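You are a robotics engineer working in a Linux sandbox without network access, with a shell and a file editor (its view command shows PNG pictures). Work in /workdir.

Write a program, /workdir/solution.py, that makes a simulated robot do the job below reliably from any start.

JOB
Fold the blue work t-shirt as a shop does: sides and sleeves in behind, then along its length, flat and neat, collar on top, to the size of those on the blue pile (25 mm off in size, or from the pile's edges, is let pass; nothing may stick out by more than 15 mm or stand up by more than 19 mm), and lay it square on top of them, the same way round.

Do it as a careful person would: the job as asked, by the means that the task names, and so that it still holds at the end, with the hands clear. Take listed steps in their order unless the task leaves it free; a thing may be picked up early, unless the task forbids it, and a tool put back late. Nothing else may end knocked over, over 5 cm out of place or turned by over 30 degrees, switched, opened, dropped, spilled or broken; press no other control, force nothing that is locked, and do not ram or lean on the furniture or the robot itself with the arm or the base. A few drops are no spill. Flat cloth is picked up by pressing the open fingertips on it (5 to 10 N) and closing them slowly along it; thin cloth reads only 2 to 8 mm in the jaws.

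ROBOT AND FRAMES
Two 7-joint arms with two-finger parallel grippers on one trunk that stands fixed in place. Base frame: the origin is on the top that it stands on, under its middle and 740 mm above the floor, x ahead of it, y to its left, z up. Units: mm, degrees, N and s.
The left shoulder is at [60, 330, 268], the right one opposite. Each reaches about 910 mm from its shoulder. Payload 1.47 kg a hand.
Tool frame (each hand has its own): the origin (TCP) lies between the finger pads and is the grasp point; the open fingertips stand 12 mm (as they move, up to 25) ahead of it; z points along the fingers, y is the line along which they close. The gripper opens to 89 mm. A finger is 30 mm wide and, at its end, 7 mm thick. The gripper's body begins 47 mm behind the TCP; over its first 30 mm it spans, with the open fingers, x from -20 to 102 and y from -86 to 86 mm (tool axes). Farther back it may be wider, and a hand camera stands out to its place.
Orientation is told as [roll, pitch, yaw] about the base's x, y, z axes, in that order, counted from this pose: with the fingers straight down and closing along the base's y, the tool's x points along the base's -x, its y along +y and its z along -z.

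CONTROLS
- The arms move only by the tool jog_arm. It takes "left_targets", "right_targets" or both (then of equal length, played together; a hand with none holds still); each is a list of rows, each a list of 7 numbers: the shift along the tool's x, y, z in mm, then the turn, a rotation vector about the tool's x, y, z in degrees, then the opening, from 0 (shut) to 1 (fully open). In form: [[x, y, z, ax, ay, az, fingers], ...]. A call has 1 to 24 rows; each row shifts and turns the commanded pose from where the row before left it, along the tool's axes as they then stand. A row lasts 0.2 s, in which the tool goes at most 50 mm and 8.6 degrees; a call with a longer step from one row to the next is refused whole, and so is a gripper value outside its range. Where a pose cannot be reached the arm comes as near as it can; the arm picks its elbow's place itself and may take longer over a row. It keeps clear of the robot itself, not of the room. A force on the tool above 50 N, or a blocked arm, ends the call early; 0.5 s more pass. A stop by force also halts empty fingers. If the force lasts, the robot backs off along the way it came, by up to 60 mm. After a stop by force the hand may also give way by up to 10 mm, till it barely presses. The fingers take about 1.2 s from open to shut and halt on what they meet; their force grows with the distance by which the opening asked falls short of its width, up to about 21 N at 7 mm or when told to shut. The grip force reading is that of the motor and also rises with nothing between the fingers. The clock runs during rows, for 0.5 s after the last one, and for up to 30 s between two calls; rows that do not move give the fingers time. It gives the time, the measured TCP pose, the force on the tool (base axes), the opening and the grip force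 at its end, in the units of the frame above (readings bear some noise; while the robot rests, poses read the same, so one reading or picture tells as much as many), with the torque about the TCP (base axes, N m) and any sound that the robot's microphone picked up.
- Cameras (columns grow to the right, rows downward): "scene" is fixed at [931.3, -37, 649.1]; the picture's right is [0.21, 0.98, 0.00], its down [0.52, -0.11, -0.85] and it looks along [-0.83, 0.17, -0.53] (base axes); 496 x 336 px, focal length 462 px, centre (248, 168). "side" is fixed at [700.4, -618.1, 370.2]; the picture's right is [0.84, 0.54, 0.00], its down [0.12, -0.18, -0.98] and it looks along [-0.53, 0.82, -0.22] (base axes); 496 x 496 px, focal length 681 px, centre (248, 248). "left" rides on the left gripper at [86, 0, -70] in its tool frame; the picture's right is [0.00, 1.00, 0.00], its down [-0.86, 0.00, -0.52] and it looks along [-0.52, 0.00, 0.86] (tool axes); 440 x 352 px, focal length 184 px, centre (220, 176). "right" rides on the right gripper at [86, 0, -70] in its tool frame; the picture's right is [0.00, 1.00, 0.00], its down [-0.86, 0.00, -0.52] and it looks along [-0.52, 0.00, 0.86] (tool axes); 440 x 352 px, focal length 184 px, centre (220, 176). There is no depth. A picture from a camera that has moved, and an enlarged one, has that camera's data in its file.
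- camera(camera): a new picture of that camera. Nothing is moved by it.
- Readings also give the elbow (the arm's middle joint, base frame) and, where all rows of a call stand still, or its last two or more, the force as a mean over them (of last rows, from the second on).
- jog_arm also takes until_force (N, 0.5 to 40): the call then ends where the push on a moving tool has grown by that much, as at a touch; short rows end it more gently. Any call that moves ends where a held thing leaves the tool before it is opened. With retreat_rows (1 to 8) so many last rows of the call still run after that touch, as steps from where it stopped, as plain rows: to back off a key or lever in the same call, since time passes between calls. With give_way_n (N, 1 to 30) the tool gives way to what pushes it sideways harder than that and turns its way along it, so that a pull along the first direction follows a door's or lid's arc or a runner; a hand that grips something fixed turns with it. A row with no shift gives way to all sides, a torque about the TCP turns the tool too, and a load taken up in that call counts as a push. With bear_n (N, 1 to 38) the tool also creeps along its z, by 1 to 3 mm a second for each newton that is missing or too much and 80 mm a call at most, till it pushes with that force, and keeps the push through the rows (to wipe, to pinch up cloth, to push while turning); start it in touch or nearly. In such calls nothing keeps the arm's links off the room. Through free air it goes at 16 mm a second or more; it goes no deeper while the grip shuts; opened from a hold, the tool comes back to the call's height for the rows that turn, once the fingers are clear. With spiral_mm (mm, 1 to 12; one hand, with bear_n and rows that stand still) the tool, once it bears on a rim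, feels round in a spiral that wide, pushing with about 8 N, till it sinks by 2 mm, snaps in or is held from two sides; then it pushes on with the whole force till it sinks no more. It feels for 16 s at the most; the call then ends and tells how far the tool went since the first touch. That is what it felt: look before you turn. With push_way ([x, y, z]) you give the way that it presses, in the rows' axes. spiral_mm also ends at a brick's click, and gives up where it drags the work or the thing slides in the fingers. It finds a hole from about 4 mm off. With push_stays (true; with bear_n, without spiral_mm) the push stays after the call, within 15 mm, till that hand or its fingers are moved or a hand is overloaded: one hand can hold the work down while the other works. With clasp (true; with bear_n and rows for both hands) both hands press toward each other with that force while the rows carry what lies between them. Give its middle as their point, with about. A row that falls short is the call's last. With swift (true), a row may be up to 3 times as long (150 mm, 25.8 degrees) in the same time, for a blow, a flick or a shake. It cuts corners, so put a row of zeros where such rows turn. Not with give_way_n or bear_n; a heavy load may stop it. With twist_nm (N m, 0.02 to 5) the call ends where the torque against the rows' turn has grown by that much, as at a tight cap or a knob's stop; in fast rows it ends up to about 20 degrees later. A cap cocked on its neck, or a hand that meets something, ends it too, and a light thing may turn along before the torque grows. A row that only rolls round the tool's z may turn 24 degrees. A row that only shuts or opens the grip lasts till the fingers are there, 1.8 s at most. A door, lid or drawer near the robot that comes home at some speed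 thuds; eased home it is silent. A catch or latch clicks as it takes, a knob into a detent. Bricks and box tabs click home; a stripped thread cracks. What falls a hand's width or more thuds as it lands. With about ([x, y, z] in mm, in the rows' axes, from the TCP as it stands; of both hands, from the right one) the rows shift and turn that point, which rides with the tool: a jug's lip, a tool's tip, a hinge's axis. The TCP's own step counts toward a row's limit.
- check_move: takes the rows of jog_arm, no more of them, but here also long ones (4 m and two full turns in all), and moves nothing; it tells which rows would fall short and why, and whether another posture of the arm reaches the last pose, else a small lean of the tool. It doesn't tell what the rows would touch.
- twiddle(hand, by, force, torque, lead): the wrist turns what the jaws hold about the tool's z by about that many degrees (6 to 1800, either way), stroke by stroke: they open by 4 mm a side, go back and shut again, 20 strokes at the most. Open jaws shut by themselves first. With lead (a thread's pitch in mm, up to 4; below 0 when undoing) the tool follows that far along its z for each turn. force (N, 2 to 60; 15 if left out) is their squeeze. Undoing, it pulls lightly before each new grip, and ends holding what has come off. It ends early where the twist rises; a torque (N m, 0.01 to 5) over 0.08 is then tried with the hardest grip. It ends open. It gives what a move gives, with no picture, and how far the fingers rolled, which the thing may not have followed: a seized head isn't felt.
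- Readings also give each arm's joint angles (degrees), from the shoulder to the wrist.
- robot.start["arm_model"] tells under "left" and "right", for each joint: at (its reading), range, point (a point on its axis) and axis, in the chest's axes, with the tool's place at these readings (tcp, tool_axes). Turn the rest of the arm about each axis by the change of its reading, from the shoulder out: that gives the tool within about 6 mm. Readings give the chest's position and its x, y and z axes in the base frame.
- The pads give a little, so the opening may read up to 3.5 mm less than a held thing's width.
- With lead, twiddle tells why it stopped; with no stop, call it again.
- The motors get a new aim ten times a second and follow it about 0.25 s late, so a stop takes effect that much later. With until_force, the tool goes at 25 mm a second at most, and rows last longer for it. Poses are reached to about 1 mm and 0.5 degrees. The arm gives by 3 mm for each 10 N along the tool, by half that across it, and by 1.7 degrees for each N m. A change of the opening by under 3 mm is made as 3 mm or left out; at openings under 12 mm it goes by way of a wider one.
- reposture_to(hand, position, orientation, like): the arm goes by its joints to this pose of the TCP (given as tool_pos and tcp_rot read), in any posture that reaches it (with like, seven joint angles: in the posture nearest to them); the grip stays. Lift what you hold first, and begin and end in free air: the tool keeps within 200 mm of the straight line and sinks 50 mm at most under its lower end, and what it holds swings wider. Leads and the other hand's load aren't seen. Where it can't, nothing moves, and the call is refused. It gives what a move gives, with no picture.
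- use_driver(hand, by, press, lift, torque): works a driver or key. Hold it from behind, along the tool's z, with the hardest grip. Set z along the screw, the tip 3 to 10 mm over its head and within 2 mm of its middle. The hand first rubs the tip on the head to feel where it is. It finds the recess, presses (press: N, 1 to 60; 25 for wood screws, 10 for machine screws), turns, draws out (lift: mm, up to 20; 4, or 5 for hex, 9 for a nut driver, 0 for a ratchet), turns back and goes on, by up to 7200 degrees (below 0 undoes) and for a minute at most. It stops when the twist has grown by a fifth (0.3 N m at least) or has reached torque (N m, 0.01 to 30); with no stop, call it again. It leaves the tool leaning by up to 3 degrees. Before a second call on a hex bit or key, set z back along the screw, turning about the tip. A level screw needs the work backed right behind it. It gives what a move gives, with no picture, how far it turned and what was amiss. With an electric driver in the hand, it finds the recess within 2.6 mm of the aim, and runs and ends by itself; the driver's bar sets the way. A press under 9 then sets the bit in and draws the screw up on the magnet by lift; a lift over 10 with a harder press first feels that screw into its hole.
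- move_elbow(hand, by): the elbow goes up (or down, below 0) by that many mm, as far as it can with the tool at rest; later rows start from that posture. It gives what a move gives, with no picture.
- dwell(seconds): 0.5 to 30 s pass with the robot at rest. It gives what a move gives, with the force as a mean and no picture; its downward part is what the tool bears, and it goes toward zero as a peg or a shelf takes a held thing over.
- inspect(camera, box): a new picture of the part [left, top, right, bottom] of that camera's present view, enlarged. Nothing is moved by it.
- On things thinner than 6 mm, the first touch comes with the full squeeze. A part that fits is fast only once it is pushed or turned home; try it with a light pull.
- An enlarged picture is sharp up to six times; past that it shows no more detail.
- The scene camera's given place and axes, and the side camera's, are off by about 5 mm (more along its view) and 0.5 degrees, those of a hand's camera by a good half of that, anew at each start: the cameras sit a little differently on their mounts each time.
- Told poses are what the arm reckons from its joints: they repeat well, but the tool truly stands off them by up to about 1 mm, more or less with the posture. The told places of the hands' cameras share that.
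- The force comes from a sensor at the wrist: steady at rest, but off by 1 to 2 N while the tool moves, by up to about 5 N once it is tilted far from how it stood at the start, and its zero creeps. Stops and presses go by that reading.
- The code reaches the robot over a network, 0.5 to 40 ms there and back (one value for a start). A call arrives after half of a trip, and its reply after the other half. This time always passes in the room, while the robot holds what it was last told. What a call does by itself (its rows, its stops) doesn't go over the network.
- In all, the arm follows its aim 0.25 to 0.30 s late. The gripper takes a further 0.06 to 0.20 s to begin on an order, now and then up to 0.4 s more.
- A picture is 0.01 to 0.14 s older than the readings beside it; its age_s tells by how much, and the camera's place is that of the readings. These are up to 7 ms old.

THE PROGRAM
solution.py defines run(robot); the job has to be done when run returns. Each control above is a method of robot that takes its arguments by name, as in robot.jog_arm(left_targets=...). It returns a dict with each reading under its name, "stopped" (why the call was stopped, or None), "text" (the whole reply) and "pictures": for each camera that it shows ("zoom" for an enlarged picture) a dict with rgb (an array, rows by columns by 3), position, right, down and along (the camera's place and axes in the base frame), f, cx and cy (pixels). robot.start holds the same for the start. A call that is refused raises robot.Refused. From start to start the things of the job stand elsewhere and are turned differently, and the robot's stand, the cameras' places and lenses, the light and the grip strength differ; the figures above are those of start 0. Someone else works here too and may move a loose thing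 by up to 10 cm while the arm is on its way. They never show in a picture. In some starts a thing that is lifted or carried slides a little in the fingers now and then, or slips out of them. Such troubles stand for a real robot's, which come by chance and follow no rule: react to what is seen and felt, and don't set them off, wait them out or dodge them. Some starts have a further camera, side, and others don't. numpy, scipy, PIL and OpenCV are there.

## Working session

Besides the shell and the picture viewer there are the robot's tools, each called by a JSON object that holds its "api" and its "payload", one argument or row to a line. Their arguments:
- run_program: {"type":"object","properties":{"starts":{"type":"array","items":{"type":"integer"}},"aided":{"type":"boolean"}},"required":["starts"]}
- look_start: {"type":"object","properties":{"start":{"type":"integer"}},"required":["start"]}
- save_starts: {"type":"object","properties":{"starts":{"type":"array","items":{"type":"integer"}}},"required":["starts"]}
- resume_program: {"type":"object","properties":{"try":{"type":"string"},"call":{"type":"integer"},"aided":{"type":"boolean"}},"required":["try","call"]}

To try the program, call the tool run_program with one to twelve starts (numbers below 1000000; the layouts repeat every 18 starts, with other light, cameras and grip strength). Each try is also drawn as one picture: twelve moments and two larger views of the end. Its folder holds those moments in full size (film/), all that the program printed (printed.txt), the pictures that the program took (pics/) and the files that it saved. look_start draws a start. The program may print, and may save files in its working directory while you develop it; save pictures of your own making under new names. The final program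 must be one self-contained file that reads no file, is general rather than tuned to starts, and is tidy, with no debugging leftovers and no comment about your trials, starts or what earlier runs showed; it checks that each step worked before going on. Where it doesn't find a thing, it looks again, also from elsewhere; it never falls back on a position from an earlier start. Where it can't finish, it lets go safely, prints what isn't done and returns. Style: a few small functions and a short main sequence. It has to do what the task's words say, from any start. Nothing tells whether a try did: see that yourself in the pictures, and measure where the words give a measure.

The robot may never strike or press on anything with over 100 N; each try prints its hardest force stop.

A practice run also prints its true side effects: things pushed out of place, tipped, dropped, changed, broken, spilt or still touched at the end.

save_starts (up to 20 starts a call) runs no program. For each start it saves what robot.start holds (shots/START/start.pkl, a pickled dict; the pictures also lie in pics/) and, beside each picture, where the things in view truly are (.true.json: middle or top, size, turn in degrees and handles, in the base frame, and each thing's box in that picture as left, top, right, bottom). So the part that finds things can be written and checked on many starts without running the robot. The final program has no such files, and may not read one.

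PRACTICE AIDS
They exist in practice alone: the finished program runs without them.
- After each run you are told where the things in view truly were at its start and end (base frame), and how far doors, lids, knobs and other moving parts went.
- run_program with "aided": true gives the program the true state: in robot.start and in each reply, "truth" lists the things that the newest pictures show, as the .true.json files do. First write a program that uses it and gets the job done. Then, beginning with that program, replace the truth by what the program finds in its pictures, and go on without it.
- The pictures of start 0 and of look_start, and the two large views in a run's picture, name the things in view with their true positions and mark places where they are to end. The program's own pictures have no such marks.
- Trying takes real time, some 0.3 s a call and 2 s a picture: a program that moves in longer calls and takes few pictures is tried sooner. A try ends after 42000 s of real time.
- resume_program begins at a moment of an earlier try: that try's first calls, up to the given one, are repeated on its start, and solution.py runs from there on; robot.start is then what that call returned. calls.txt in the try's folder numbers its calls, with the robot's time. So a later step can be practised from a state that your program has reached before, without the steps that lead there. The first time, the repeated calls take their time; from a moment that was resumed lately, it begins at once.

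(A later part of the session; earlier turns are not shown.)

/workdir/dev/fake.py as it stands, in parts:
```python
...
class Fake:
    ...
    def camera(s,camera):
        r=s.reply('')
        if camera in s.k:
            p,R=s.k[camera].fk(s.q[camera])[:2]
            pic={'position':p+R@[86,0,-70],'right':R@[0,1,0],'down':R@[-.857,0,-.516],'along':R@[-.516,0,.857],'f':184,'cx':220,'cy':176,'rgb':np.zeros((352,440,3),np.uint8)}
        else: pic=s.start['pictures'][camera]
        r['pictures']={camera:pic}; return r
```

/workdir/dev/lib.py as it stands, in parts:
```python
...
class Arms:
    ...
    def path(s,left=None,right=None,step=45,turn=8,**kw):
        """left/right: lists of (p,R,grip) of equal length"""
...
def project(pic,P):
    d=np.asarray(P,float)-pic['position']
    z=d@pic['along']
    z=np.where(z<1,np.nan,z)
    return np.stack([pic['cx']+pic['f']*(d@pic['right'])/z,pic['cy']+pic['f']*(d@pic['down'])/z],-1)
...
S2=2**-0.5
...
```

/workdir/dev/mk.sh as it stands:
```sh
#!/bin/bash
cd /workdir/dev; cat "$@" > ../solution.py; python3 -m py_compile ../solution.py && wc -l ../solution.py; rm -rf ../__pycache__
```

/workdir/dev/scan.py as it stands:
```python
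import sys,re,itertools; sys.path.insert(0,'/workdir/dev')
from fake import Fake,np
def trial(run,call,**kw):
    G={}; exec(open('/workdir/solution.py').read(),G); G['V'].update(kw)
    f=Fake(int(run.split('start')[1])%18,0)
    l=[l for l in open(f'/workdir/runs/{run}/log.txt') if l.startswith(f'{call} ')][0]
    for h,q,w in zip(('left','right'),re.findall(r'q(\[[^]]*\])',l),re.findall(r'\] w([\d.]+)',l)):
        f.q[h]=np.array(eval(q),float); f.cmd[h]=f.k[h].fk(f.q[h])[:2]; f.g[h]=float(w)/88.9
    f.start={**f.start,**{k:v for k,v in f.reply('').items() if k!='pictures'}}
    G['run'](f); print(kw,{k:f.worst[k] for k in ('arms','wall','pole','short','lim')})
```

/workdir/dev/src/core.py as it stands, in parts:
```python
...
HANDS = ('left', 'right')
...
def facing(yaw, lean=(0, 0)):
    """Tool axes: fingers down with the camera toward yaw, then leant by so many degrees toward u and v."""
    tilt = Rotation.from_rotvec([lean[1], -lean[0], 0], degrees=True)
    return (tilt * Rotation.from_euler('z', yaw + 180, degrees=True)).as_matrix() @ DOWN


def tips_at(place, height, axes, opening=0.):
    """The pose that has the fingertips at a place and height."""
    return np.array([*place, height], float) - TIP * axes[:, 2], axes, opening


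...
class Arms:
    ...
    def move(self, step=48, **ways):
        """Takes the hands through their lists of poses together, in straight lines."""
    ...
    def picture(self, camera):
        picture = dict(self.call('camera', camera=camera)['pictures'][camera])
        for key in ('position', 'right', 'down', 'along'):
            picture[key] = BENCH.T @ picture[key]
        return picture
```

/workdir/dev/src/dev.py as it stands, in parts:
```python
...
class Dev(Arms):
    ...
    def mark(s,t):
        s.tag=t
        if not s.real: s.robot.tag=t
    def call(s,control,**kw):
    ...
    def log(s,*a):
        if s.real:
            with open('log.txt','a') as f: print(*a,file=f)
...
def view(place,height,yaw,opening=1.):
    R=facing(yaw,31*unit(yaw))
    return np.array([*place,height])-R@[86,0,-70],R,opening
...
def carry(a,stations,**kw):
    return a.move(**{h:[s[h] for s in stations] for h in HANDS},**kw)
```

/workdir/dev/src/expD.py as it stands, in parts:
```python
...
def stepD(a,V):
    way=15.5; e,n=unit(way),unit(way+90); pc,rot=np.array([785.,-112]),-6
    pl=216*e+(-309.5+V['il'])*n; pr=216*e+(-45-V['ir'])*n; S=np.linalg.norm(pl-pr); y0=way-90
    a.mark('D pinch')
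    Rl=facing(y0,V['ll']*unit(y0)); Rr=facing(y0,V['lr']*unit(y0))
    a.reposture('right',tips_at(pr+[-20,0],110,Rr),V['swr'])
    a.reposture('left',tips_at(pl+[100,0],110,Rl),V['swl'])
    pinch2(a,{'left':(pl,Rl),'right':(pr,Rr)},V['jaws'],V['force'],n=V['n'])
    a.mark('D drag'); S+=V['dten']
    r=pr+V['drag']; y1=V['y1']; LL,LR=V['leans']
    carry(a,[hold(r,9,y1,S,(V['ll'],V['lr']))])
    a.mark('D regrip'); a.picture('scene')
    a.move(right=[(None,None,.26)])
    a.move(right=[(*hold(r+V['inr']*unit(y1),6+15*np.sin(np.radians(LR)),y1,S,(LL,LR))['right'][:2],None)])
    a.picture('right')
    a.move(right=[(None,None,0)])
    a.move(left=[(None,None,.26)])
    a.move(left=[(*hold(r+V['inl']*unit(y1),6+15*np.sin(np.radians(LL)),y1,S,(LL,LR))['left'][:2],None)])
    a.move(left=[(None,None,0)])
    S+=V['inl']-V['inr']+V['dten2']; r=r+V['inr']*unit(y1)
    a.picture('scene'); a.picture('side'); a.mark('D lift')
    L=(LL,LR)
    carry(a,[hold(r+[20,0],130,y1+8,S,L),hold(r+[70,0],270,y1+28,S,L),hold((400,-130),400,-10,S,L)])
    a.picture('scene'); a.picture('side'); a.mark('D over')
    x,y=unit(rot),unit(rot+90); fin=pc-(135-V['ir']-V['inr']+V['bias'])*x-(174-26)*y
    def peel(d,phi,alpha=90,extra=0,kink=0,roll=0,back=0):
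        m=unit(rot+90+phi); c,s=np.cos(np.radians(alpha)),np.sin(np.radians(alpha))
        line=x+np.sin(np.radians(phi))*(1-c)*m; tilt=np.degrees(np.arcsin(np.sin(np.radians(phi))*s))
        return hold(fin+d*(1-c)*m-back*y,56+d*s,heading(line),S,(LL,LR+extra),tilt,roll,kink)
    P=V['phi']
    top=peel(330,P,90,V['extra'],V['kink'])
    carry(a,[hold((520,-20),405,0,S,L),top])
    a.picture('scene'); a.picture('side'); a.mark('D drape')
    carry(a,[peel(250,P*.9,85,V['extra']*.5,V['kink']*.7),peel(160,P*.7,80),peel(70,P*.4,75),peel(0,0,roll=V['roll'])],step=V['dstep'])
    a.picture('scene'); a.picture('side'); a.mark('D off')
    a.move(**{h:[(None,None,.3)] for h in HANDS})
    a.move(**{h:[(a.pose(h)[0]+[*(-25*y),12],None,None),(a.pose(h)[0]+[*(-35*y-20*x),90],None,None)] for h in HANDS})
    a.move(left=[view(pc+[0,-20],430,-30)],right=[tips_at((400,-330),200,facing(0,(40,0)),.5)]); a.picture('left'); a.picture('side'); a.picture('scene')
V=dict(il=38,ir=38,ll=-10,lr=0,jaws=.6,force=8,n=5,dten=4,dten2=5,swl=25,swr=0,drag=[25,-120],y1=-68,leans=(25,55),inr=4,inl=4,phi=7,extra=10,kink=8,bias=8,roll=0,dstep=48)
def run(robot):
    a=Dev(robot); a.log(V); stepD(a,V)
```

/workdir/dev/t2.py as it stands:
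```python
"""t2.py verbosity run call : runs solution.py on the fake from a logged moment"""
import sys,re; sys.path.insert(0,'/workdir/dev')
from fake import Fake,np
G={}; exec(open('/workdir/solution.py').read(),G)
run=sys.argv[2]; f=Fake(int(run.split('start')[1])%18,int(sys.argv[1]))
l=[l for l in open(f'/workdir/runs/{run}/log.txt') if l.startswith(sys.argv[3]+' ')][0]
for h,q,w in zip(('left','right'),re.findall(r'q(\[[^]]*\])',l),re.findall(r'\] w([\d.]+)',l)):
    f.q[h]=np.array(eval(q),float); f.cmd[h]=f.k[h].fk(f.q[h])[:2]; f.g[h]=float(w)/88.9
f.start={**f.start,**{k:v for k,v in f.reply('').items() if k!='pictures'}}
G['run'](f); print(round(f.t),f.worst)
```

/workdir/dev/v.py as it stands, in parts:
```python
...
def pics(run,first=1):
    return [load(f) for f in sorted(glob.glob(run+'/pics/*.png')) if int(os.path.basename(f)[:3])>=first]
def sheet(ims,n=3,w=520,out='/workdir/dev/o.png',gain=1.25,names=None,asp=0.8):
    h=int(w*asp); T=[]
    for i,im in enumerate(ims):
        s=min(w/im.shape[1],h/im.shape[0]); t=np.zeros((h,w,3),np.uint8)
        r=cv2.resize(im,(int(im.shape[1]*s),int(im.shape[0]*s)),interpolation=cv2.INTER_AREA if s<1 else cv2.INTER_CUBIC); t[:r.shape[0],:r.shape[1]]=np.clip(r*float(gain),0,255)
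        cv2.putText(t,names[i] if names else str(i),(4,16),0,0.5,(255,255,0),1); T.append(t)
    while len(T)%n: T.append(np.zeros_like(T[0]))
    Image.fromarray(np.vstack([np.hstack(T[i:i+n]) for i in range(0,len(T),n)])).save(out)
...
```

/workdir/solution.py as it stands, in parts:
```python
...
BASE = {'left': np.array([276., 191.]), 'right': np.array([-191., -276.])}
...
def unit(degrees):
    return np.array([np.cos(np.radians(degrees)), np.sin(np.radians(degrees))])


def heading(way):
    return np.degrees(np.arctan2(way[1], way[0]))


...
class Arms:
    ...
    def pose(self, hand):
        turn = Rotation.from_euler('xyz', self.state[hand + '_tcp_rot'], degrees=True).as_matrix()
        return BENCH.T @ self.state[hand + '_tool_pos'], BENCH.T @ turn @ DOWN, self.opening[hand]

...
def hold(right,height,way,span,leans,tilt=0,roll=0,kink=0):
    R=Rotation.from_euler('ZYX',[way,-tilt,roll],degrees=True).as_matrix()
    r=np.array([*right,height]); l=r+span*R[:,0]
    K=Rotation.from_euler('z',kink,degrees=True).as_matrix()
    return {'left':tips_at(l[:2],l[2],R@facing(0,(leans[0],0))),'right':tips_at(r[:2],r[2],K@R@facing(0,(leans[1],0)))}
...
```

```bash
cd /workdir/dev; cat > e2.py <<'E'
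G={}; exec(open('/workdir/solution.py').read(),G); globals().update(G)
def wrist(hand,pose):
    z=pose[1][:,2]; D=pose[0]-269*z-[*BASE[hand],268]; al=D@z
    return np.hypot(al,np.linalg.norm(D-al*z)-76)
PILES={0:(699,-64,0),1:(771,-83,9),2:(785,-115,2),3:(797,-101,2),4:(713,-97,3),5:(784,-33,-9),6:(794,-86,18),7:(785,-112,-6),8:(783,-107,-1),9:(801,-135,5),10:(776,-104,-9),11:(769,-88,-6),13:(794,-46,-2),14:(776,-94,2),15:(776,-54,1),16:(690,-65,16),17:(769,-37,0)}
def table(LL,LR,extra,kink,bias,inset=42,S=197):
  print(LL,LR,extra,kink,bias)
  for k,(u,v,rot) in PILES.items():
    pc=np.array([u,v]); x,y=unit(rot),unit(rot+90); fin=pc-(135-inset+bias)*x-(174-26)*y
    def peel(d,phi,alpha=90,extra=0,kink=0,roll=0):
        m=unit(rot+90+phi); c,s=np.cos(np.radians(alpha)),np.sin(np.radians(alpha))
        line=x+np.sin(np.radians(phi))*(1-c)*m; tilt=np.degrees(np.arcsin(np.sin(np.radians(phi))*s))
        return hold(fin+d*(1-c)*m,56+d*s,heading(line),S,(LL,LR+extra),tilt,roll,kink)
    print(k,[round(wrist('right',peel(330-16*p/10,p,90,extra,kink)['right'])) for p in (0,4,8,12,16)],'end R',round(wrist('right',peel(0,0)['right'])),'L',round(wrist('left',peel(0,0)['left'])))
table(25,55,0,0,8); table(25,60,10,8,8)
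E
python3 e2.py
```

```text
25 55 0 0 8
0 [664, 620, 579, 540, 505] end R 518 L 493
1 [669, 628, 590, 557, 527] end R 612 L 576
2 [699, 657, 618, 583, 551] end R 605 L 594
3 [715, 673, 634, 599, 567] end R 617 L 594
4 [643, 600, 560, 523, 490] end R 537 L 532
5 [797, 754, 712, 672, 635] end R 591 L 515
6 [652, 615, 582, 553, 528] end R 665 L 613
7 [742, 698, 657, 619, 584] end R 587 L 575
8 [716, 673, 633, 596, 563] end R 596 L 581
9 [691, 650, 613, 579, 549] end R 630 L 625
10 [754, 711, 669, 630, 594] end R 573 L 556
11 [740, 696, 655, 616, 581] end R 573 L 547
13 [759, 716, 675, 637, 603] end R 609 L 548
14 [701, 659, 619, 583, 551] end R 597 L 573
15 [725, 682, 642, 605, 571] end R 597 L 545
16 [581, 541, 504, 471, 443] end R 555 L 517
17 [733, 690, 649, 611, 577] end R 590 L 527
25 60 10 8 8
0 [610, 574, 542, 515, 493] end R 516 L 493
1 [624, 592, 565, 540, 518] end R 608 L 576
2 [651, 619, 590, 565, 543] end R 602 L 594
3 [668, 635, 606, 581, 559] end R 614 L 594
4 [592, 558, 528, 502, 480] end R 535 L 532
5 [742, 705, 671, 641, 616] end R 586 L 515
6 [613, 584, 559, 538, 520] end R 660 L 613
7 [689, 654, 623, 595, 573] end R 583 L 575
8 [666, 632, 602, 577, 555] end R 593 L 581
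9 [646, 615, 587, 563, 541] end R 626 L 625
10 [700, 664, 631, 602, 579] end R 569 L 556
11 [686, 651, 618, 590, 567] end R 569 L 547
13 [708, 673, 642, 615, 593] end R 605 L 548
14 [652, 619, 590, 565, 543] end R 594 L 573
15 [674, 640, 610, 584, 563] end R 594 L 545
16 [535, 504, 477, 453, 432] end R 551 L 517
17 [681, 647, 616, 589, 567] end R 586 L 527
```

```bash
cd /workdir/dev; sed -i 's/drag=\[25,-120\],y1=-68,leans=(25,55),inr=4,inl=4,phi=7/drag=[35,-125],y1=-72,leans=(22,58),inr=4,inl=4,phi=8.5/; s/peel(330,P,90/peel(320,P,90/' src/expD.py; ./mk.sh src/core.py src/dev.py src/expD.py; python3 t2.py 2 011_start7 61
```

```text
268 ../solution.py
  2   2.2 D pinch    l[614, -44, 325] q[-10, -36, 0, 145, -1, 40, 2] r[210, -22, 135] q[77, 8, 0, 124, 0, 48, 107] !arms 27 Lsho-Rf2
  3   4.4 D pinch    l[382, -208, 135] q[5, 4, 25, 127, -2, 59, 2] r[210, -22, 135] q[77, 8, 0, 124, 0, 48, 107] !arms 33 Lsho-Rf2
  4   5.9 D pinch    l[282, -208, 33] q[14, 16, 29, 135, -8, 42, 19] r[230, -22, 33] q[76, 22, 0, 124, 0, 34, 105] !arms 31 Lsho-Rf2
  5   9.9 D pinch    l[282, -208, 33] q[14, 16, 29, 135, -8, 42, 19] r[230, -22, 33] q[76, 22, 0, 124, 0, 34, 105]
  6  11.0 D drag     l[326, -334, 34] q[18, 35, 23, 103, -14, 54, 21] r[265, -147, 34] q[64, 19, -3, 128, 2, 33, 86]
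  8  11.7 D regrip   l[326, -334, 34] q[18, 35, 23, 103, -14, 54, 21] r[265, -147, 34] q[64, 19, -3, 128, 2, 33, 86]
  9  13.6 D regrip   l[326, -334, 34] q[18, 35, 23, 103, -14, 54, 21] r[260, -131, 32] q[104, 40, -21, 112, -44, 65, 143] !pole -2 r fore
 11  14.3 D regrip   l[326, -334, 34] q[18, 35, 23, 103, -14, 54, 21] r[260, -131, 32] q[104, 40, -21, 112, -44, 65, 143] !pole -2 r fore
 12  15.0 D regrip   l[326, -334, 34] q[18, 35, 23, 103, -14, 54, 21] r[260, -131, 32] q[104, 40, -21, 112, -44, 65, 143] !pole -2 r fore
 13  16.3 D regrip   l[323, -325, 35] q[34, 21, 1, 133, -44, 5, 51] r[260, -131, 32] q[104, 40, -21, 112, -44, 65, 143] !pole -2 r fore
 14  17.0 D regrip   l[323, -325, 35] q[34, 21, 1, 133, -44, 5, 51] r[260, -131, 32] q[104, 40, -21, 112, -44, 65, 143] !pole -2 r fore
 17  19.9 D lift     l[585, -163, 423] q[5, -13, 5, 105, -15, 73, 48] r[379, -126, 413] q[103, -10, -35, 117, -66, 34, 75]
 20  22.0 D over     l[838, 79, 427] q[-10, -3, -20, 99, -12, 55, 21] r[631, 67, 382] q[75, 62, -24, 38, -20, 7, 43]
 23  24.9 D drape    l[856, -268, 79] q[1, 52, -7, 72, -11, 39, 44] r[648, -246, 69] q[58, 71, -25, 64, -21, -11, 46]
 26  25.6 D off      l[856, -268, 79] q[1, 52, -7, 72, -11, 39, 44] r[648, -246, 69] q[58, 71, -25, 64, -21, -11, 46]
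 27  26.7 D off      l[832, -300, 169] q[4, 47, -7, 65, -11, 52, 45] r[624, -279, 159] q[54, 54, -19, 79, -29, -10, 43]
 28  28.4 D off      l[752, -113, 326] q[-7, -5, -5, 118, -3, 35, 5] r[384, -330, 219] q[-24, 8, 62, 133, -12, 4, 2]
28 {'wall': (50, 'elb', 'D pinch'), 'back': (134, 'sho', 'D off'), 'arms': (27, 'Lsho-Rf2', 'D pinch'), 'self': (210, 'l wri-col', 'D pinch'), 'pole': (-2, 'r fore', 'D regrip'), 'lim': (32, 'r J7', 'D regrip'), 'short': (0, 'right', 'D off')}
```

```bash
cd /workdir/dev; python3 -c "
from scan import *
for swr in (15,30,45): trial('011_start7',61,swr=swr)
"
```

```text
{'swr': 15} {'arms': (28, 'Lsho-Rf2', 'D pinch'), 'wall': (50, 'elb', 'D pinch'), 'pole': (38, 'r fore', 'D regrip'), 'short': (0, 'right', 'D off'), 'lim': (27, 'r J7', 'D regrip')}
{'swr': 30} {'arms': (25, 'Lwri-Rwri', 'D pinch'), 'wall': (50, 'elb', 'D pinch'), 'pole': (57, 'r elb', 'D regrip'), 'short': (0, 'right', 'D off'), 'lim': (24, 'r J7', 'D regrip')}
{'swr': 45} {'arms': (17, 'Lwri-Rwri', 'D pinch'), 'wall': (50, 'elb', 'D pinch'), 'pole': (65, 'r f2', 'D lift'), 'short': (0, 'right', 'D off'), 'lim': (22, 'r J7', 'D regrip')}
```

```bash
cd /workdir/dev; sed -i 's/swr=0,/swr=22,/' src/expD.py; ./mk.sh src/core.py src/dev.py src/expD.py; cat > show.sh <<'E'
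cd /workdir; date; r=$(ls -d runs/* | tail -1); sed -E 's/q\[[^]]*\]//g' $r/log.txt | cut -c1-250; cd dev; python3 v.py ${1:-4} ${2:-490}
E
chmod +x show.sh
```

```text
268 ../solution.py
```

{"api": "resume_program", "payload": {
  "try": "011_start7",
  "call": 61,
  "aided": true
}}

```text
start 7: the program ran to its end; ended at 131 s after 30 calls; force stops 0; side effects: none; picture: runs/015_start7/film.png
truly, at the start (base frame, mm): blue work t-shirt middle [322.0, 77.0, 17.0], its own corners (two of the hem, then the upper outer ends) [[290.0, -124.0, 2.0], [343.0, 52.0, 6.0], [340.0, -30.0, 1.0], [116.0, -112.0, 3.0]], the middle of its top edge [123.0, 103.0, 6.0], 29% lying open; folded blue t-shirt middle [634.0, 476.0, 29.0], turned 39.0 degrees; folded blue t-shirt middle [632.0, 480.0, 9.0], turned 37.0 degrees
truly, at the end (base frame, mm): blue work t-shirt middle [633.0, 468.0, 52.0], its own corners (two of the hem, then the upper outer ends) [[464.0, 529.0, 51.0], [615.0, 616.0, 44.0], [568.0, 537.0, 44.0], [540.0, 508.0, 48.0]], the middle of its top edge [522.0, 611.0, 41.0], 30% lying open; folded blue t-shirt middle [634.0, 476.0, 29.0], turned 39.0 degrees; folded blue t-shirt middle [632.0, 480.0, 9.0], turned 37.0 degrees
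```

```bash
/workdir/dev/show.sh
```

```text
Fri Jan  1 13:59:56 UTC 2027
{'il': 38, 'ir': 38, 'll': -10, 'lr': 0, 'jaws': 0.6, 'force': 8, 'n': 5, 'dten': 4, 'dten2': 5, 'swl': 25, 'swr': 22, 'drag': [35, -125], 'y1': -72, 'leans': (22, 58), 'inr': 4, 'inl': 4, 'phi': 8.5, 'extra': 10, 'kink': 8, 'bias': 8, 'roll': 0, 'ds
1 D pinch t95.7 r2 |l [630, -47, 305] F[0.5, -0.6, -1.0] w26.8  |r [210, -22, 110] F[0.1, -0.1, -0.3] w26.0  
2 D pinch t97.3 r3 |l [380, -205, 110] F[-0.8, -0.2, -0.2] w26.8  |r [210, -22, 110] F[0.3, -0.0, 0.1] w26.0  
3 D pinch t98.8 r7 |l [282, -203, 9] F[-0.8, 0.8, -0.2] w53.6  |r [230, -22, 8] F[0.0, 0.0, -0.3] w53.2  
4 D pinch t103.0 r76 |l [282, -204, 6] F[-0.7, 0.0, 6.9] w7.6  |r [233, -21, 5] F[-0.1, -0.2, 7.8] w8.0  
5 D drag t104.2 r101 |l [325, -328, 6] F[-0.6, 0.6, 2.6] w7.2  |r [264, -147, 5] F[-0.1, 0.9, 3.0] w8.0  
   pic scene [[-23, -222, 2], [43, -366, 2], [451, -88, 11], [476, -211, 1], [578, -121, 2]] top 36.0 open 0.47
7 D regrip t105.3 r123 |l [325, -328, 6] F[-0.8, 0.8, 2.8] w7.2  |r [263, -148, 5] F[0.2, 0.1, 2.6] w22.8  
8 D regrip t107.3 r160 |l [325, -329, 6] F[-0.8, 1.1, 2.8] w7.2  |r [266, -151, 17] F[0.3, 0.4, -1.2] w22.8  
   pic right [[-24, -222, 2], [43, -366, 2], [452, -88, 11], [475, -212, 1], [578, -122, 2]] top 39.0 open 0.47
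10 D regrip t108.9 r191 |l [325, -329, 6] F[-0.9, 1.2, 2.8] w7.2  |r [266, -151, 17] F[0.1, 0.1, -1.4] w8.0  
11 D regrip t110.0 r210 |l [325, -329, 6] F[-0.6, 0.3, 2.7] w22.8  |r [266, -151, 17] F[0.1, 0.1, -1.6] w8.0  
12 D regrip t111.5 r234 |l [326, -333, 11] F[0.4, 0.2, -0.5] w23.2  |r [266, -151, 17] F[0.1, 0.1, -1.5] w8.0  
13 D regrip t113.6 r269 |l [325, -333, 10] F[0.8, -0.1, 0.5] w5.2  |r [266, -151, 17] F[0.1, 0.2, -1.6] w8.0  
   pic scene [[-24, -225, 2], [40, -367, 1], [451, -89, 11], [477, -211, 1], [578, -121, 2]] top 37.0 open 0.47
   pic side [[-24, -225, 2], [40, -367, 1], [451, -89, 11], [477, -211, 1], [578, -121, 2]] top 37.0 open 0.47
16 D lift t116.8 r318 |l [595, -165, 400] F[0.1, -0.4, -1.1] w4.8  |r [401, -131, 400] F[0.1, -0.0, -2.3] w7.6  
   pic scene [[415, -138, 78], [581, -167, 91], [509, -147, 131], [465, -145, 156], [512, -116, 67]] top 416.0 open 0.08
   pic side [[416, -137, 78], [581, -168, 91], [508, -148, 131], [465, -145, 156], [512, -117, 67]] top 416.0 open 0.08
19 D over t119.8 r363 |l [849, 79, 404] F[0.1, -0.6, -1.6] w4.4  |r [655, 72, 378] F[0.2, 0.2, -2.4] w7.2  
   pic scene [[706, 55, 60], [865, 59, 94], [782, 69, 126], [742, 65, 142], [800, 92, 60]] top 421.0 open 0.08
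   pic side [[705, 57, 60], [865, 61, 94], [783, 71, 126], [742, 67, 141], [800, 95, 60]] top 421.0 open 0.08
22 D drape t122.8 r417 |l [868, -269, 59] F[0.5, 0.2, 1.7] w4.8  |r [668, -246, 62] F[-0.4, 2.6, 3.5] w8.0  
   pic scene [[702, 47, 52], [870, 1, 44], [781, -22, 45], [741, -23, 48], [803, 64, 41]] top 78.0 open 0.29
   pic side [[702, 47, 52], [870, 1, 44], [781, -22, 45], [741, -23, 48], [803, 64, 41]] top 78.0 open 0.29
25 D off t126.0 r474 |l [867, -269, 57] F[0.1, -0.8, -0.5] w26.8  |r [669, -245, 62] F[-0.0, -0.3, -1.4] w26.4  
26 D off t127.9 r493 |l [844, -302, 147] F[-0.0, -0.7, -0.8] w26.8  |r [644, -280, 144] F[-0.0, -0.3, -1.7] w26.4  
27 D off t130.5 r495 |l [763, -120, 304] F[0.8, -0.9, -0.9] w88.8  |r [401, -331, 201] F[0.2, -0.1, -1.1] w44.0  
   pic left [[702, 46, 51], [870, 1, 44], [781, -22, 44], [741, -23, 48], [801, 63, 41]] top 78.0 open 0.3
   pic side [[702, 46, 51], [870, 1, 44], [781, -22, 44], [741, -23, 48], [801, 63, 41]] top 78.0 open 0.3
   pic scene [[702, 46, 51], [870, 1, 44], [781, -22, 44], [741, -23, 48], [801, 63, 41]] top 78.0 open 0.3
```

View /workdir/dev/o.png

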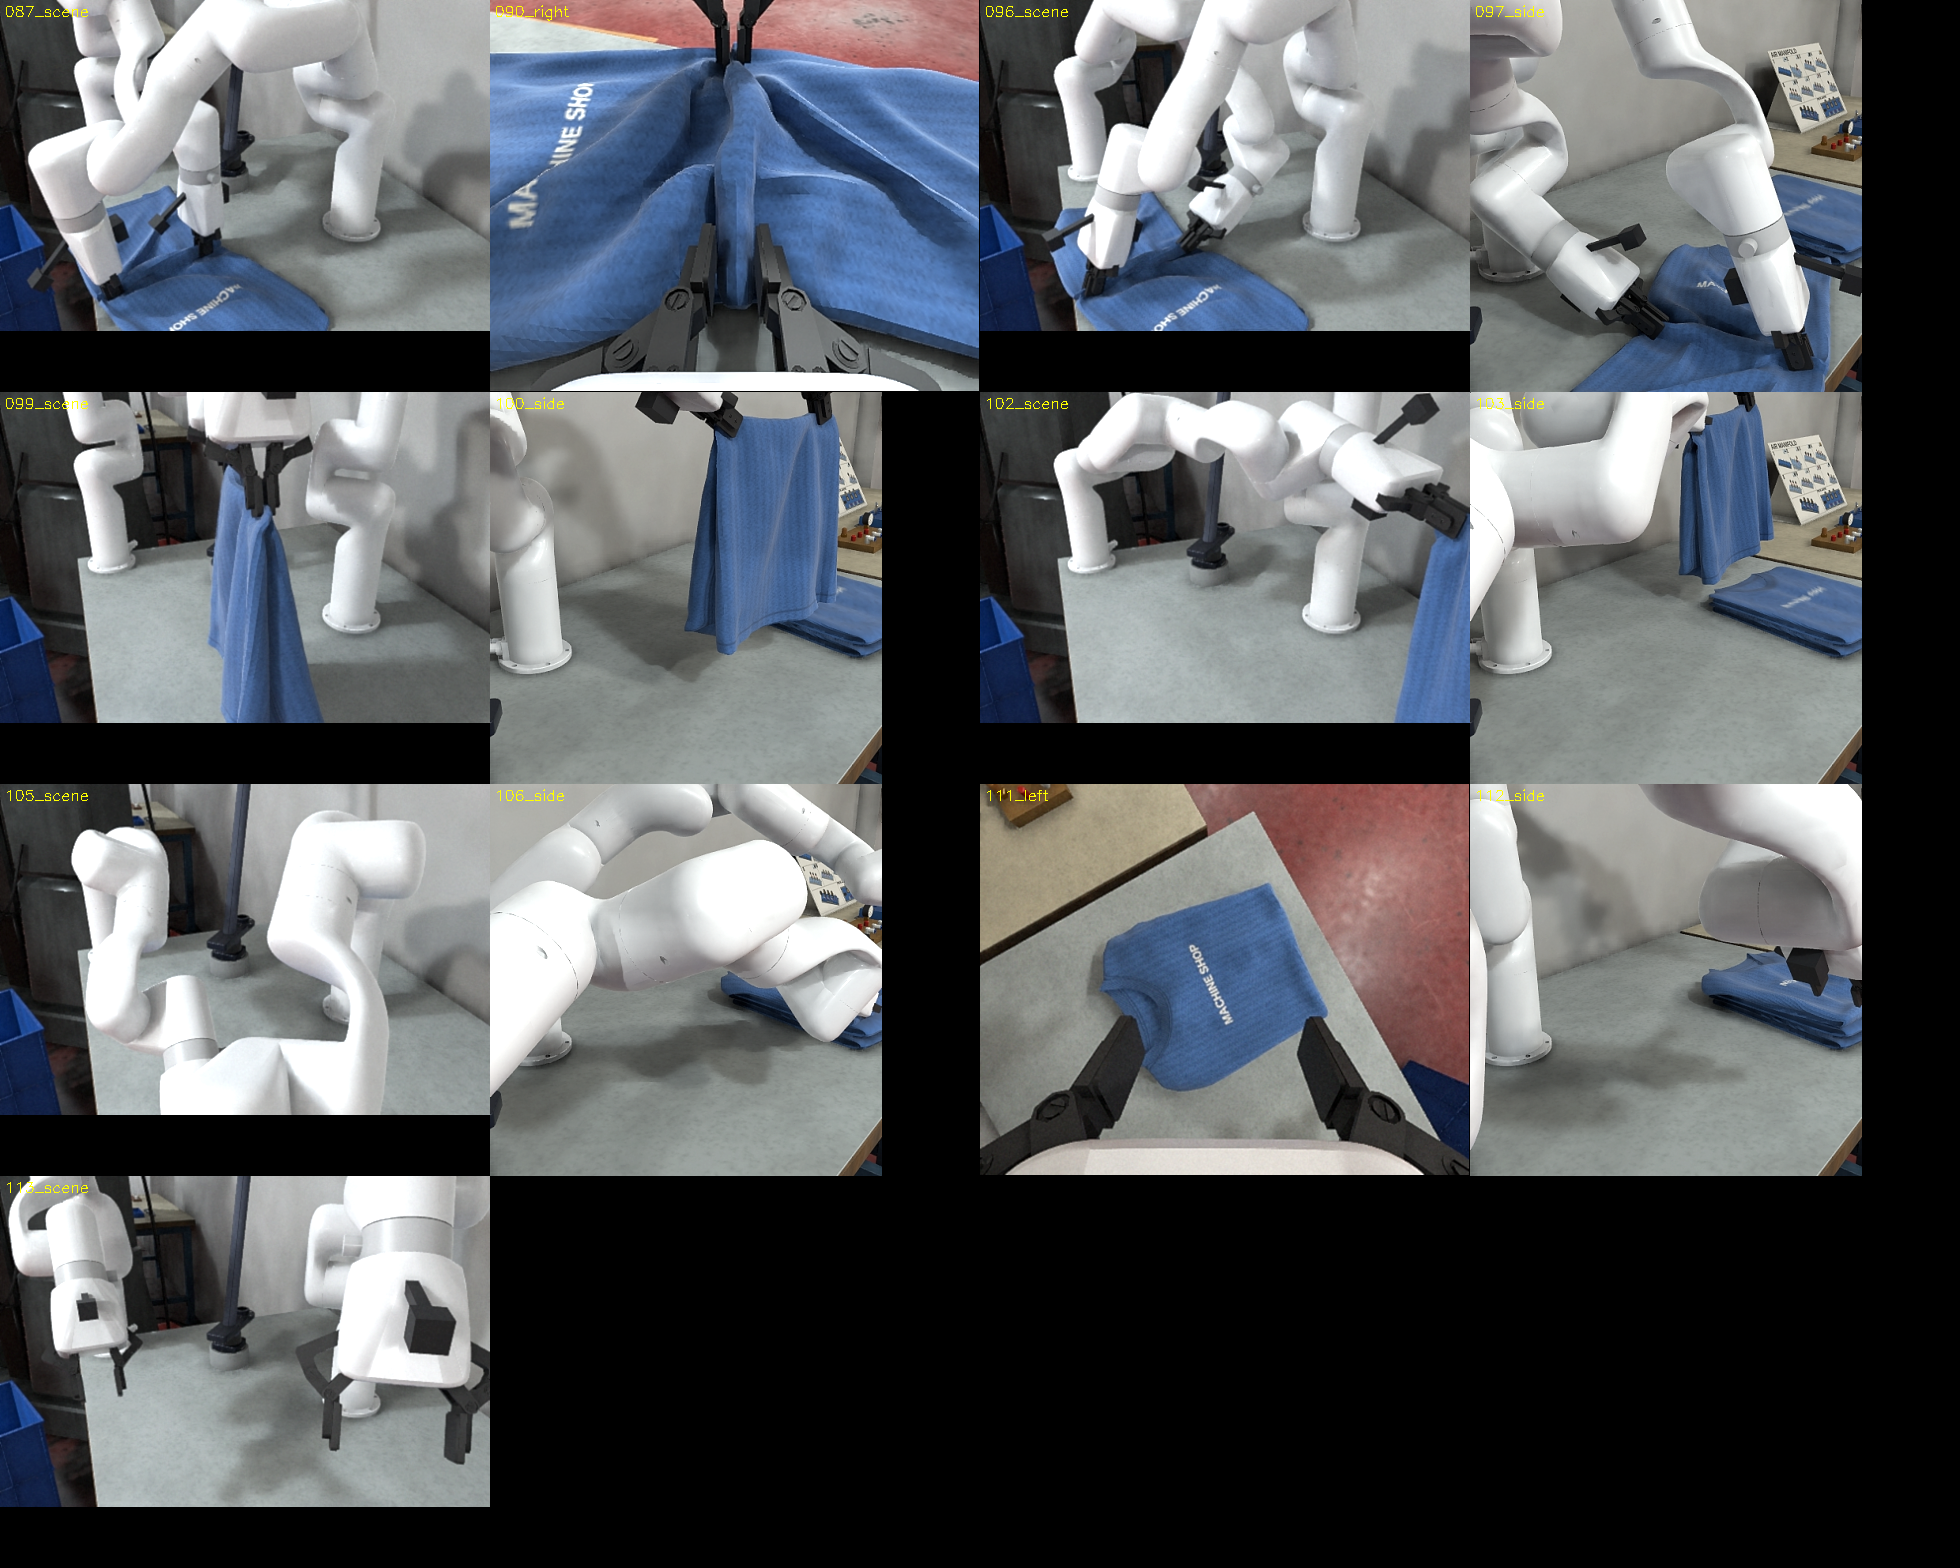

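```bash
cd /workdir/dev; cat >> v.py <<'E'
PILES={0:(699,-64,0),1:(771,-83,9),2:(785,-115,2),3:(797,-101,2),4:(713,-97,3),5:(784,-33,-9),6:(794,-86,18),7:(785,-112,-6),8:(783,-107,-1),9:(801,-135,5),10:(776,-104,-9),11:(769,-88,-6),13:(794,-46,-2),14:(776,-94,2),15:(776,-54,1),16:(690,-65,16),17:(769,-37,0)}
def pileview(p,s,z,res=.8,half=(220,250),box=True):
    u,v,rot=PILES[s%18] if np.isscalar(s) else s; a=np.radians(rot)
    X,Y=np.meshgrid(np.arange(-half[0],half[0],res),np.arange(half[1],-half[1],-res))
    U=u+X*np.cos(a)-Y*np.sin(a); V=v+X*np.sin(a)+Y*np.cos(a)
    uv=np.nan_to_num(project(p,np.stack([(U-V)*S2,(U+V)*S2,np.full(U.shape,z)],-1)),nan=-99).astype(np.float32)-.5
    im=cv2.remap(p['rgb'],uv[...,0],uv[...,1],cv2.INTER_CUBIC)
    if box:
        c=lambda x,y:(int((x+half[0])/res),int((half[1]-y)/res))
        cv2.rectangle(im,c(-143,186),c(143,-186),(255,255,0),1); cv2.rectangle(im,c(-168,211),c(168,-211),(255,80,80),1); cv2.rectangle(im,c(-118,161),c(118,-161),(255,80,80),1)
    return im
E
python3 -c "
from v import *
P=pics('/workdir/runs/015_start7'); Q=pics('/workdir/runs/011_start7')
L=[p for p in P if 'left' in p['name']][-1]; L0=[p for p in Q if 'left' in p['name']][0]; Sd=[p for p in P if 'side' in p['name']][-1]
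sheet([pileview(L0,7,36),pileview(L,7,52),Sd['rgb'][130:300,280:]],3,620,asp=1.14)
"
```

```text
(no output)
```

View /workdir/dev/o.png

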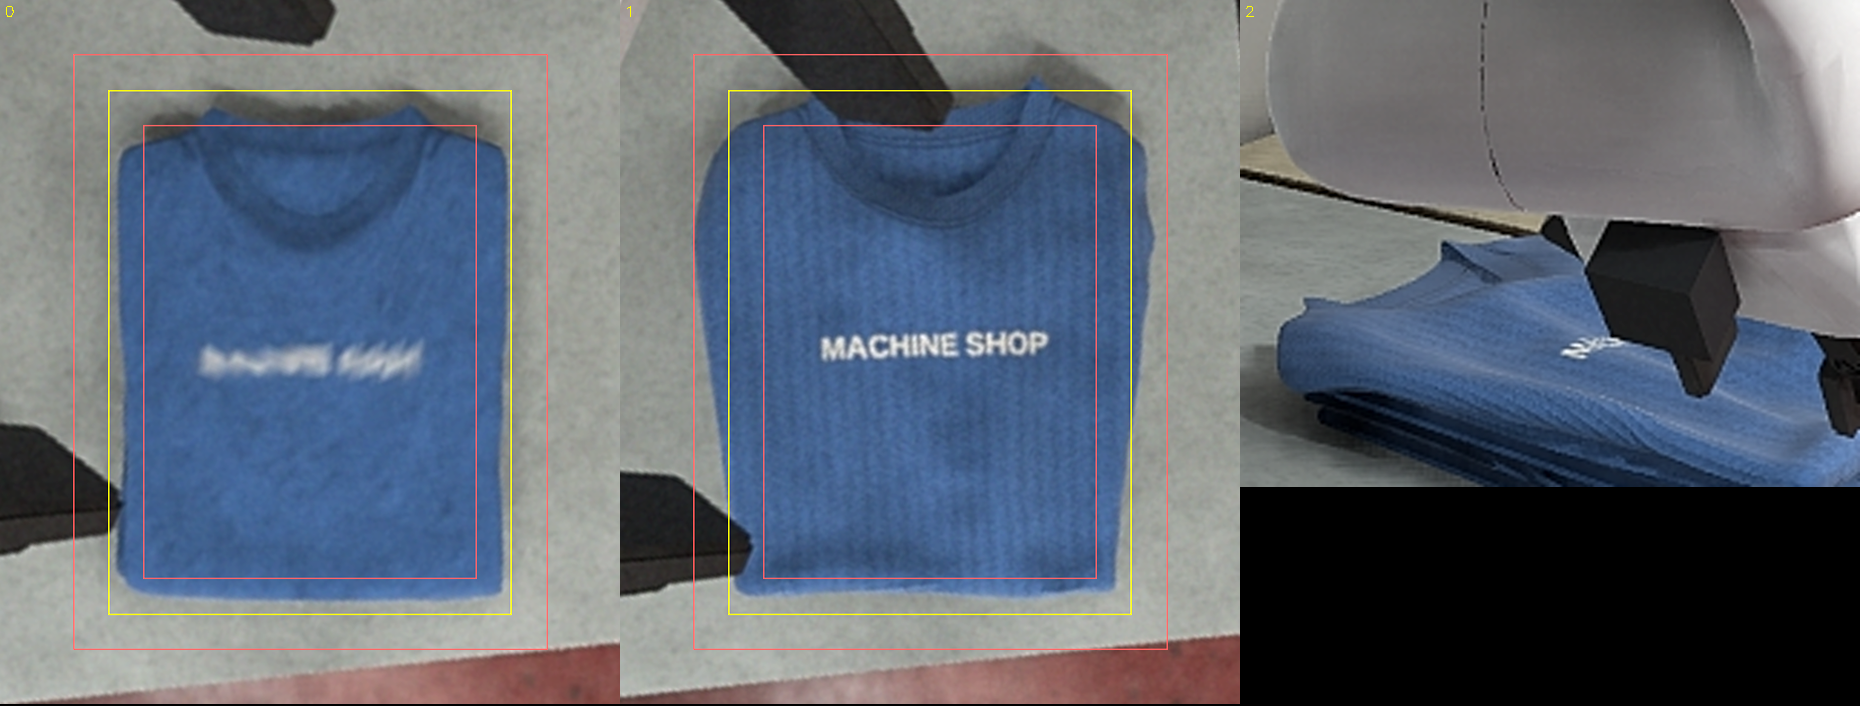

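```bash
cd /workdir/dev; python3 - <<'E'
s=open('src/expD.py').read()
s=s.replace("pl=216*e+(-309.5+V['il'])*n; pr=216*e+(-45-V['ir'])*n","pl=V['s']*e+(-309.5+V['il'])*n; pr=V['s']*e+(-45-V['ir'])*n")
s=s.replace("6+15*np.sin(np.radians(LR))","V['rh']+15*np.sin(np.radians(LR))").replace("6+15*np.sin(np.radians(LL))","V['rh']+15*np.sin(np.radians(LL))")
s=s.replace("""a.picture('left'); a.picture('side'); a.picture('scene')
V=""","""a.picture('left')
    heights(a,pc,rot)
def heights(a,pc,rot):
    for d in ((-70,-90),(70,-90),(70,30),(-70,30)):
        a.move(left=[view(pc+d,300,-30)]); a.call('inspect',camera='left',box=[60,30,380,286])
V=""")
i=s.index('V=dict('); j=s.index('\n',i)
s=s[:i]+"V=dict(s=224,rh=3,il=68,ir=70,ll=-20,lr=12,jaws=.6,force=8,n=5,dten=2,dten2=5,swl=25,swr=22,drag=[30,-100],y1=-72,leans=(15,58),inr=4,inl=0,phi=11,extra=10,kink=6,bias=4,roll=0,dstep=48)"+s[j:]
s=s.replace("a.picture('scene'); a.picture('side'); a.mark('D off')","a.mark('D off')").replace("a.picture('scene'); a.picture('side'); a.mark('D lift')","a.mark('D lift')")
s=s.replace("right=[tips_at((400,-330),200,facing(0,(40,0)),.5)]","right=[tips_at((400,-330),200,facing(0,(40,0)),1)]")
open('src/expD.py','w').write(s)
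E
./mk.sh src/core.py src/dev.py src/expD.py; python3 - <<'E'
s=open('/workdir/dev/fake.py').read()
if 'def inspect' not in s:
    s+="""    def inspect(s,camera,box):
        r=s.camera(camera); r['pictures']={'zoom':r['pictures'][camera]}; return r
"""
    open('/workdir/dev/fake.py','w').write(s)
E
python3 t2.py 2 011_start7 61
```

```text
272 ../solution.py
  2   2.2 D pinch    l[614, -44, 325] q[-10, -36, 0, 145, -1, 40, 2] r[225, -46, 134] q[57, 11, 22, 120, -19, 55, 120] !arms 17 Lsho-Rf2
  3   4.4 D pinch    l[383, -181, 133] q[5, 8, 25, 123, -3, 70, 2] r[225, -46, 134] q[57, 11, 22, 120, -19, 55, 120] !arms 22 Lsho-Rf2
  4   5.9 D pinch    l[283, -181, 31] q[13, 18, 29, 131, -6, 53, 17] r[245, -46, 32] q[59, 26, 18, 119, -29, 43, 127] !arms 20 Lsho-Rf2
  5   9.9 D pinch    l[283, -181, 31] q[13, 18, 29, 131, -6, 53, 17] r[245, -46, 32] q[59, 26, 18, 119, -29, 43, 127] !arms 30 Lhand-Rcam
  6  11.0 D drag     l[319, -281, 32] q[16, 34, 25, 106, -10, 63, 19] r[275, -146, 33] q[50, 22, 15, 124, -29, 38, 114] !arms 30 Lhand-Rcam
  8  11.7 D regrip   l[319, -281, 32] q[16, 34, 25, 106, -10, 63, 19] r[275, -146, 33] q[50, 22, 15, 124, -29, 38, 114] !arms 32 Lhand-Rcam
  9  13.4 D regrip   l[319, -281, 32] q[16, 34, 25, 106, -10, 63, 19] r[271, -135, 29] q[80, 39, 4, 108, -58, 75, 150]
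 11  14.1 D regrip   l[319, -281, 32] q[16, 34, 25, 106, -10, 63, 19] r[271, -135, 29] q[80, 39, 4, 108, -58, 75, 150]
 12  14.8 D regrip   l[319, -281, 32] q[16, 34, 25, 106, -10, 63, 19] r[271, -135, 29] q[80, 39, 4, 108, -58, 75, 150]
 13  16.3 D regrip   l[314, -267, 31] q[24, 15, 13, 142, -33, 10, 41] r[271, -135, 29] q[80, 39, 4, 108, -58, 75, 150]
 14  17.0 D regrip   l[314, -267, 31] q[24, 15, 13, 142, -33, 10, 41] r[271, -135, 29] q[80, 39, 4, 108, -58, 75, 150]
 15  19.9 D lift     l[521, -151, 424] q[-1, -18, 13, 106, -7, 81, 47] r[379, -126, 413] q[69, -8, -5, 118, -60, 29, 72] !arms 32 Lsho-Rf2
 18  22.0 D over     l[793, 77, 423] q[-16, -8, -12, 103, -13, 62, 26] r[639, 55, 378] q[68, 80, -28, 7, -2, 17, 31] !short -15 right
 21  24.9 D drape    l[827, -265, 80] q[-4, 50, 1, 72, -13, 47, 43] r[684, -250, 69] q[47, 102, -21, 3, 2, 18, 22] !lim 0 r J4 !short -6 right
 22  25.6 D off      l[827, -265, 80] q[-4, 50, 1, 72, -13, 47, 43] r[684, -250, 69] q[47, 102, -21, 3, 2, 18, 22]
 23  26.7 D off      l[803, -297, 170] q[0, 45, 1, 64, -12, 59, 45] r[689, -283, 158] q[44, 96, -19, -2, 8, 30, 13] !arms 29 Lw2-Rcam !lim 1 r J4 !short -29 right
 24  28.6 D off      l[752, -113, 325] q[-14, -5, 2, 118, -2, 35, 5] r[585, -368, 66] q[33, 93, 19, -2, 4, 72, -23] !arms 20 Lhand-Rcam !lim 1 r J4 !short -256 right
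 26  29.9 D off      l[682, -183, 196] q[-11, 3, 8, 131, -24, 17, 34] r[585, -368, 66] q[33, 93, 19, -2, 4, 72, -23] !lim 1 r J4
 28  31.0 D off      l[822, -183, 196] q[-19, 21, 9, 107, -14, 21, 15] r[585, -368, 66] q[33, 93, 19, -2, 4, 72, -23] !lim 1 r J4
 30  32.1 D off      l[822, -63, 196] q[-35, 11, 15, 122, 1, 16, -7] r[585, -368, 66] q[33, 93, 19, -2, 4, 72, -23] !lim 1 r J4
 32  33.2 D off      l[682, -63, 196] q[-31, -11, 20, 148, 8, 12, -3] r[585, -368, 66] q[33, 93, 19, -2, 4, 72, -23] !lim 1 r J4
33 {'wall': (50, 'elb', 'D pinch'), 'back': (169, 'up', 'D lift'), 'arms': (17, 'Lsho-Rf2', 'D pinch'), 'self': (187, 'l wri-sho', 'D off'), 'pole': (52, 'r elb', 'D regrip'), 'lim': (0, 'r J4', 'D drape'), 'short': (-256, 'right', 'D off')}
```

```bash
cd /workdir/dev; python3 - <<'E'
s=open('src/expD.py').read()
s="""def wrist(hand,pose):
    z=pose[1][:,2]; D=pose[0]-269*z-[*BASE[hand],268]; al=D@z
    return np.hypot(al,np.linalg.norm(D-al*z)-76)
"""+s
s=s.replace("""    P=V['phi']
    top=peel(320,P,90,V['extra'],V['kink'])
""","""    path=lambda P:[peel(V['top']-S/2*np.sin(np.radians(P)),P,90,V['extra'],V['kink']),peel(240,P*.9,85,V['extra']*.7,V['kink']*.7),peel(160,P*.7,80,V['extra']*.5),peel(70,P*.4,75,V['extra']*.5),peel(0,0,90,V['extra']*.4,roll=V['roll'])]
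    P=next((p for p in np.arange(V['phi'],25,.5) if max(wrist('right',q['right']) for q in path(p)[:-1])<625),25)
    top,*rest=path(P); a.log('phi',P,[[round(wrist(h,q[h])) for q in path(P)] for h in HANDS])
    if not a.real: print('phi',P,[[round(wrist(h,q[h])) for q in path(P)] for h in HANDS])
""")
i=s.index("    carry(a,[peel(250"); j=s.index('\n',i)
s=s[:i]+"    carry(a,rest,step=V['dstep'])"+s[j:]
s=s.replace("phi=11,extra=10,kink=6,bias=4","phi=0,top=332,extra=12,kink=10,bias=6").replace("s=224","s=220")
open('src/expD.py','w').write(s)
E
./mk.sh src/core.py src/dev.py src/expD.py; python3 t2.py 1 011_start7 61
```

```text
277 ../solution.py
  2   2.2 D pinch    l[614, -44, 325] q[-10, -36, 0, 145, -1, 40, 2] r[221, -47, 134] q[57, 10, 22, 121, -19, 55, 120] !arms 20 Lsho-Rf2
  3   4.4 D pinch    l[379, -182, 133] q[5, 8, 25, 123, -3, 70, 3] r[221, -47, 134] q[57, 10, 22, 121, -19, 55, 120] !arms 25 Lsho-Rf2
  4   5.9 D pinch    l[279, -182, 31] q[14, 19, 29, 131, -5, 53, 17] r[241, -47, 32] q[59, 25, 18, 120, -28, 43, 128] !arms 23 Lsho-Rf2
  5   9.9 D pinch    l[279, -182, 31] q[14, 19, 29, 131, -5, 53, 17] r[241, -47, 32] q[59, 25, 18, 120, -28, 43, 128] !arms 30 Lhand-Rcam
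  6  11.0 D drag     l[315, -282, 32] q[17, 34, 24, 106, -10, 63, 19] r[271, -147, 33] q[50, 22, 15, 125, -29, 38, 114] !arms 30 Lhand-Rcam
  8  11.7 D regrip   l[315, -282, 32] q[17, 34, 24, 106, -10, 63, 19] r[271, -147, 33] q[50, 22, 15, 125, -29, 38, 114] !arms 32 Lhand-Rcam
 15  19.9 D lift     l[521, -151, 424] q[0, -18, 13, 106, -7, 81, 48] r[379, -126, 413] q[70, -8, -5, 118, -60, 29, 72] !arms 35 Lsho-Rf2
phi 13.0 [[489, 483, 503, 542, 585], [622, 602, 598, 606, 615]]
33 {'wall': (50, 'elb', 'D pinch'), 'back': (131, 'sho', 'D off'), 'arms': (20, 'Lsho-Rf2', 'D pinch'), 'self': (185, 'l wri-sho', 'D off'), 'pole': (54, 'r elb', 'D regrip'), 'lim': (25, 'r J7', 'D regrip'), 'short': (0, 'left', 'D off')}
```

{"api": "resume_program", "payload": {
  "try": "011_start7",
  "call": 61,
  "aided": true
}}

```text
start 7: the program ran to its end; ended at 138 s after 32 calls; force stops 0; side effects: none; picture: runs/016_start7/film.png
truly, at the start (base frame, mm): blue work t-shirt middle [322.0, 77.0, 17.0], its own corners (two of the hem, then the upper outer ends) [[290.0, -124.0, 2.0], [343.0, 52.0, 6.0], [340.0, -30.0, 1.0], [116.0, -112.0, 3.0]], the middle of its top edge [123.0, 103.0, 6.0], 29% lying open; folded blue t-shirt middle [634.0, 476.0, 29.0], turned 39.0 degrees; folded blue t-shirt middle [632.0, 480.0, 9.0], turned 37.0 degrees
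truly, at the end (base frame, mm): blue work t-shirt middle [628.0, 461.0, 55.0], its own corners (two of the hem, then the upper outer ends) [[484.0, 541.0, 53.0], [586.0, 595.0, 43.0], [548.0, 517.0, 70.0], [524.0, 484.0, 50.0]], the middle of its top edge [538.0, 602.0, 41.0], 26% lying open; folded blue t-shirt middle [634.0, 476.0, 29.0], turned 39.0 degrees; folded blue t-shirt middle [632.0, 480.0, 9.0], turned 37.0 degrees
```

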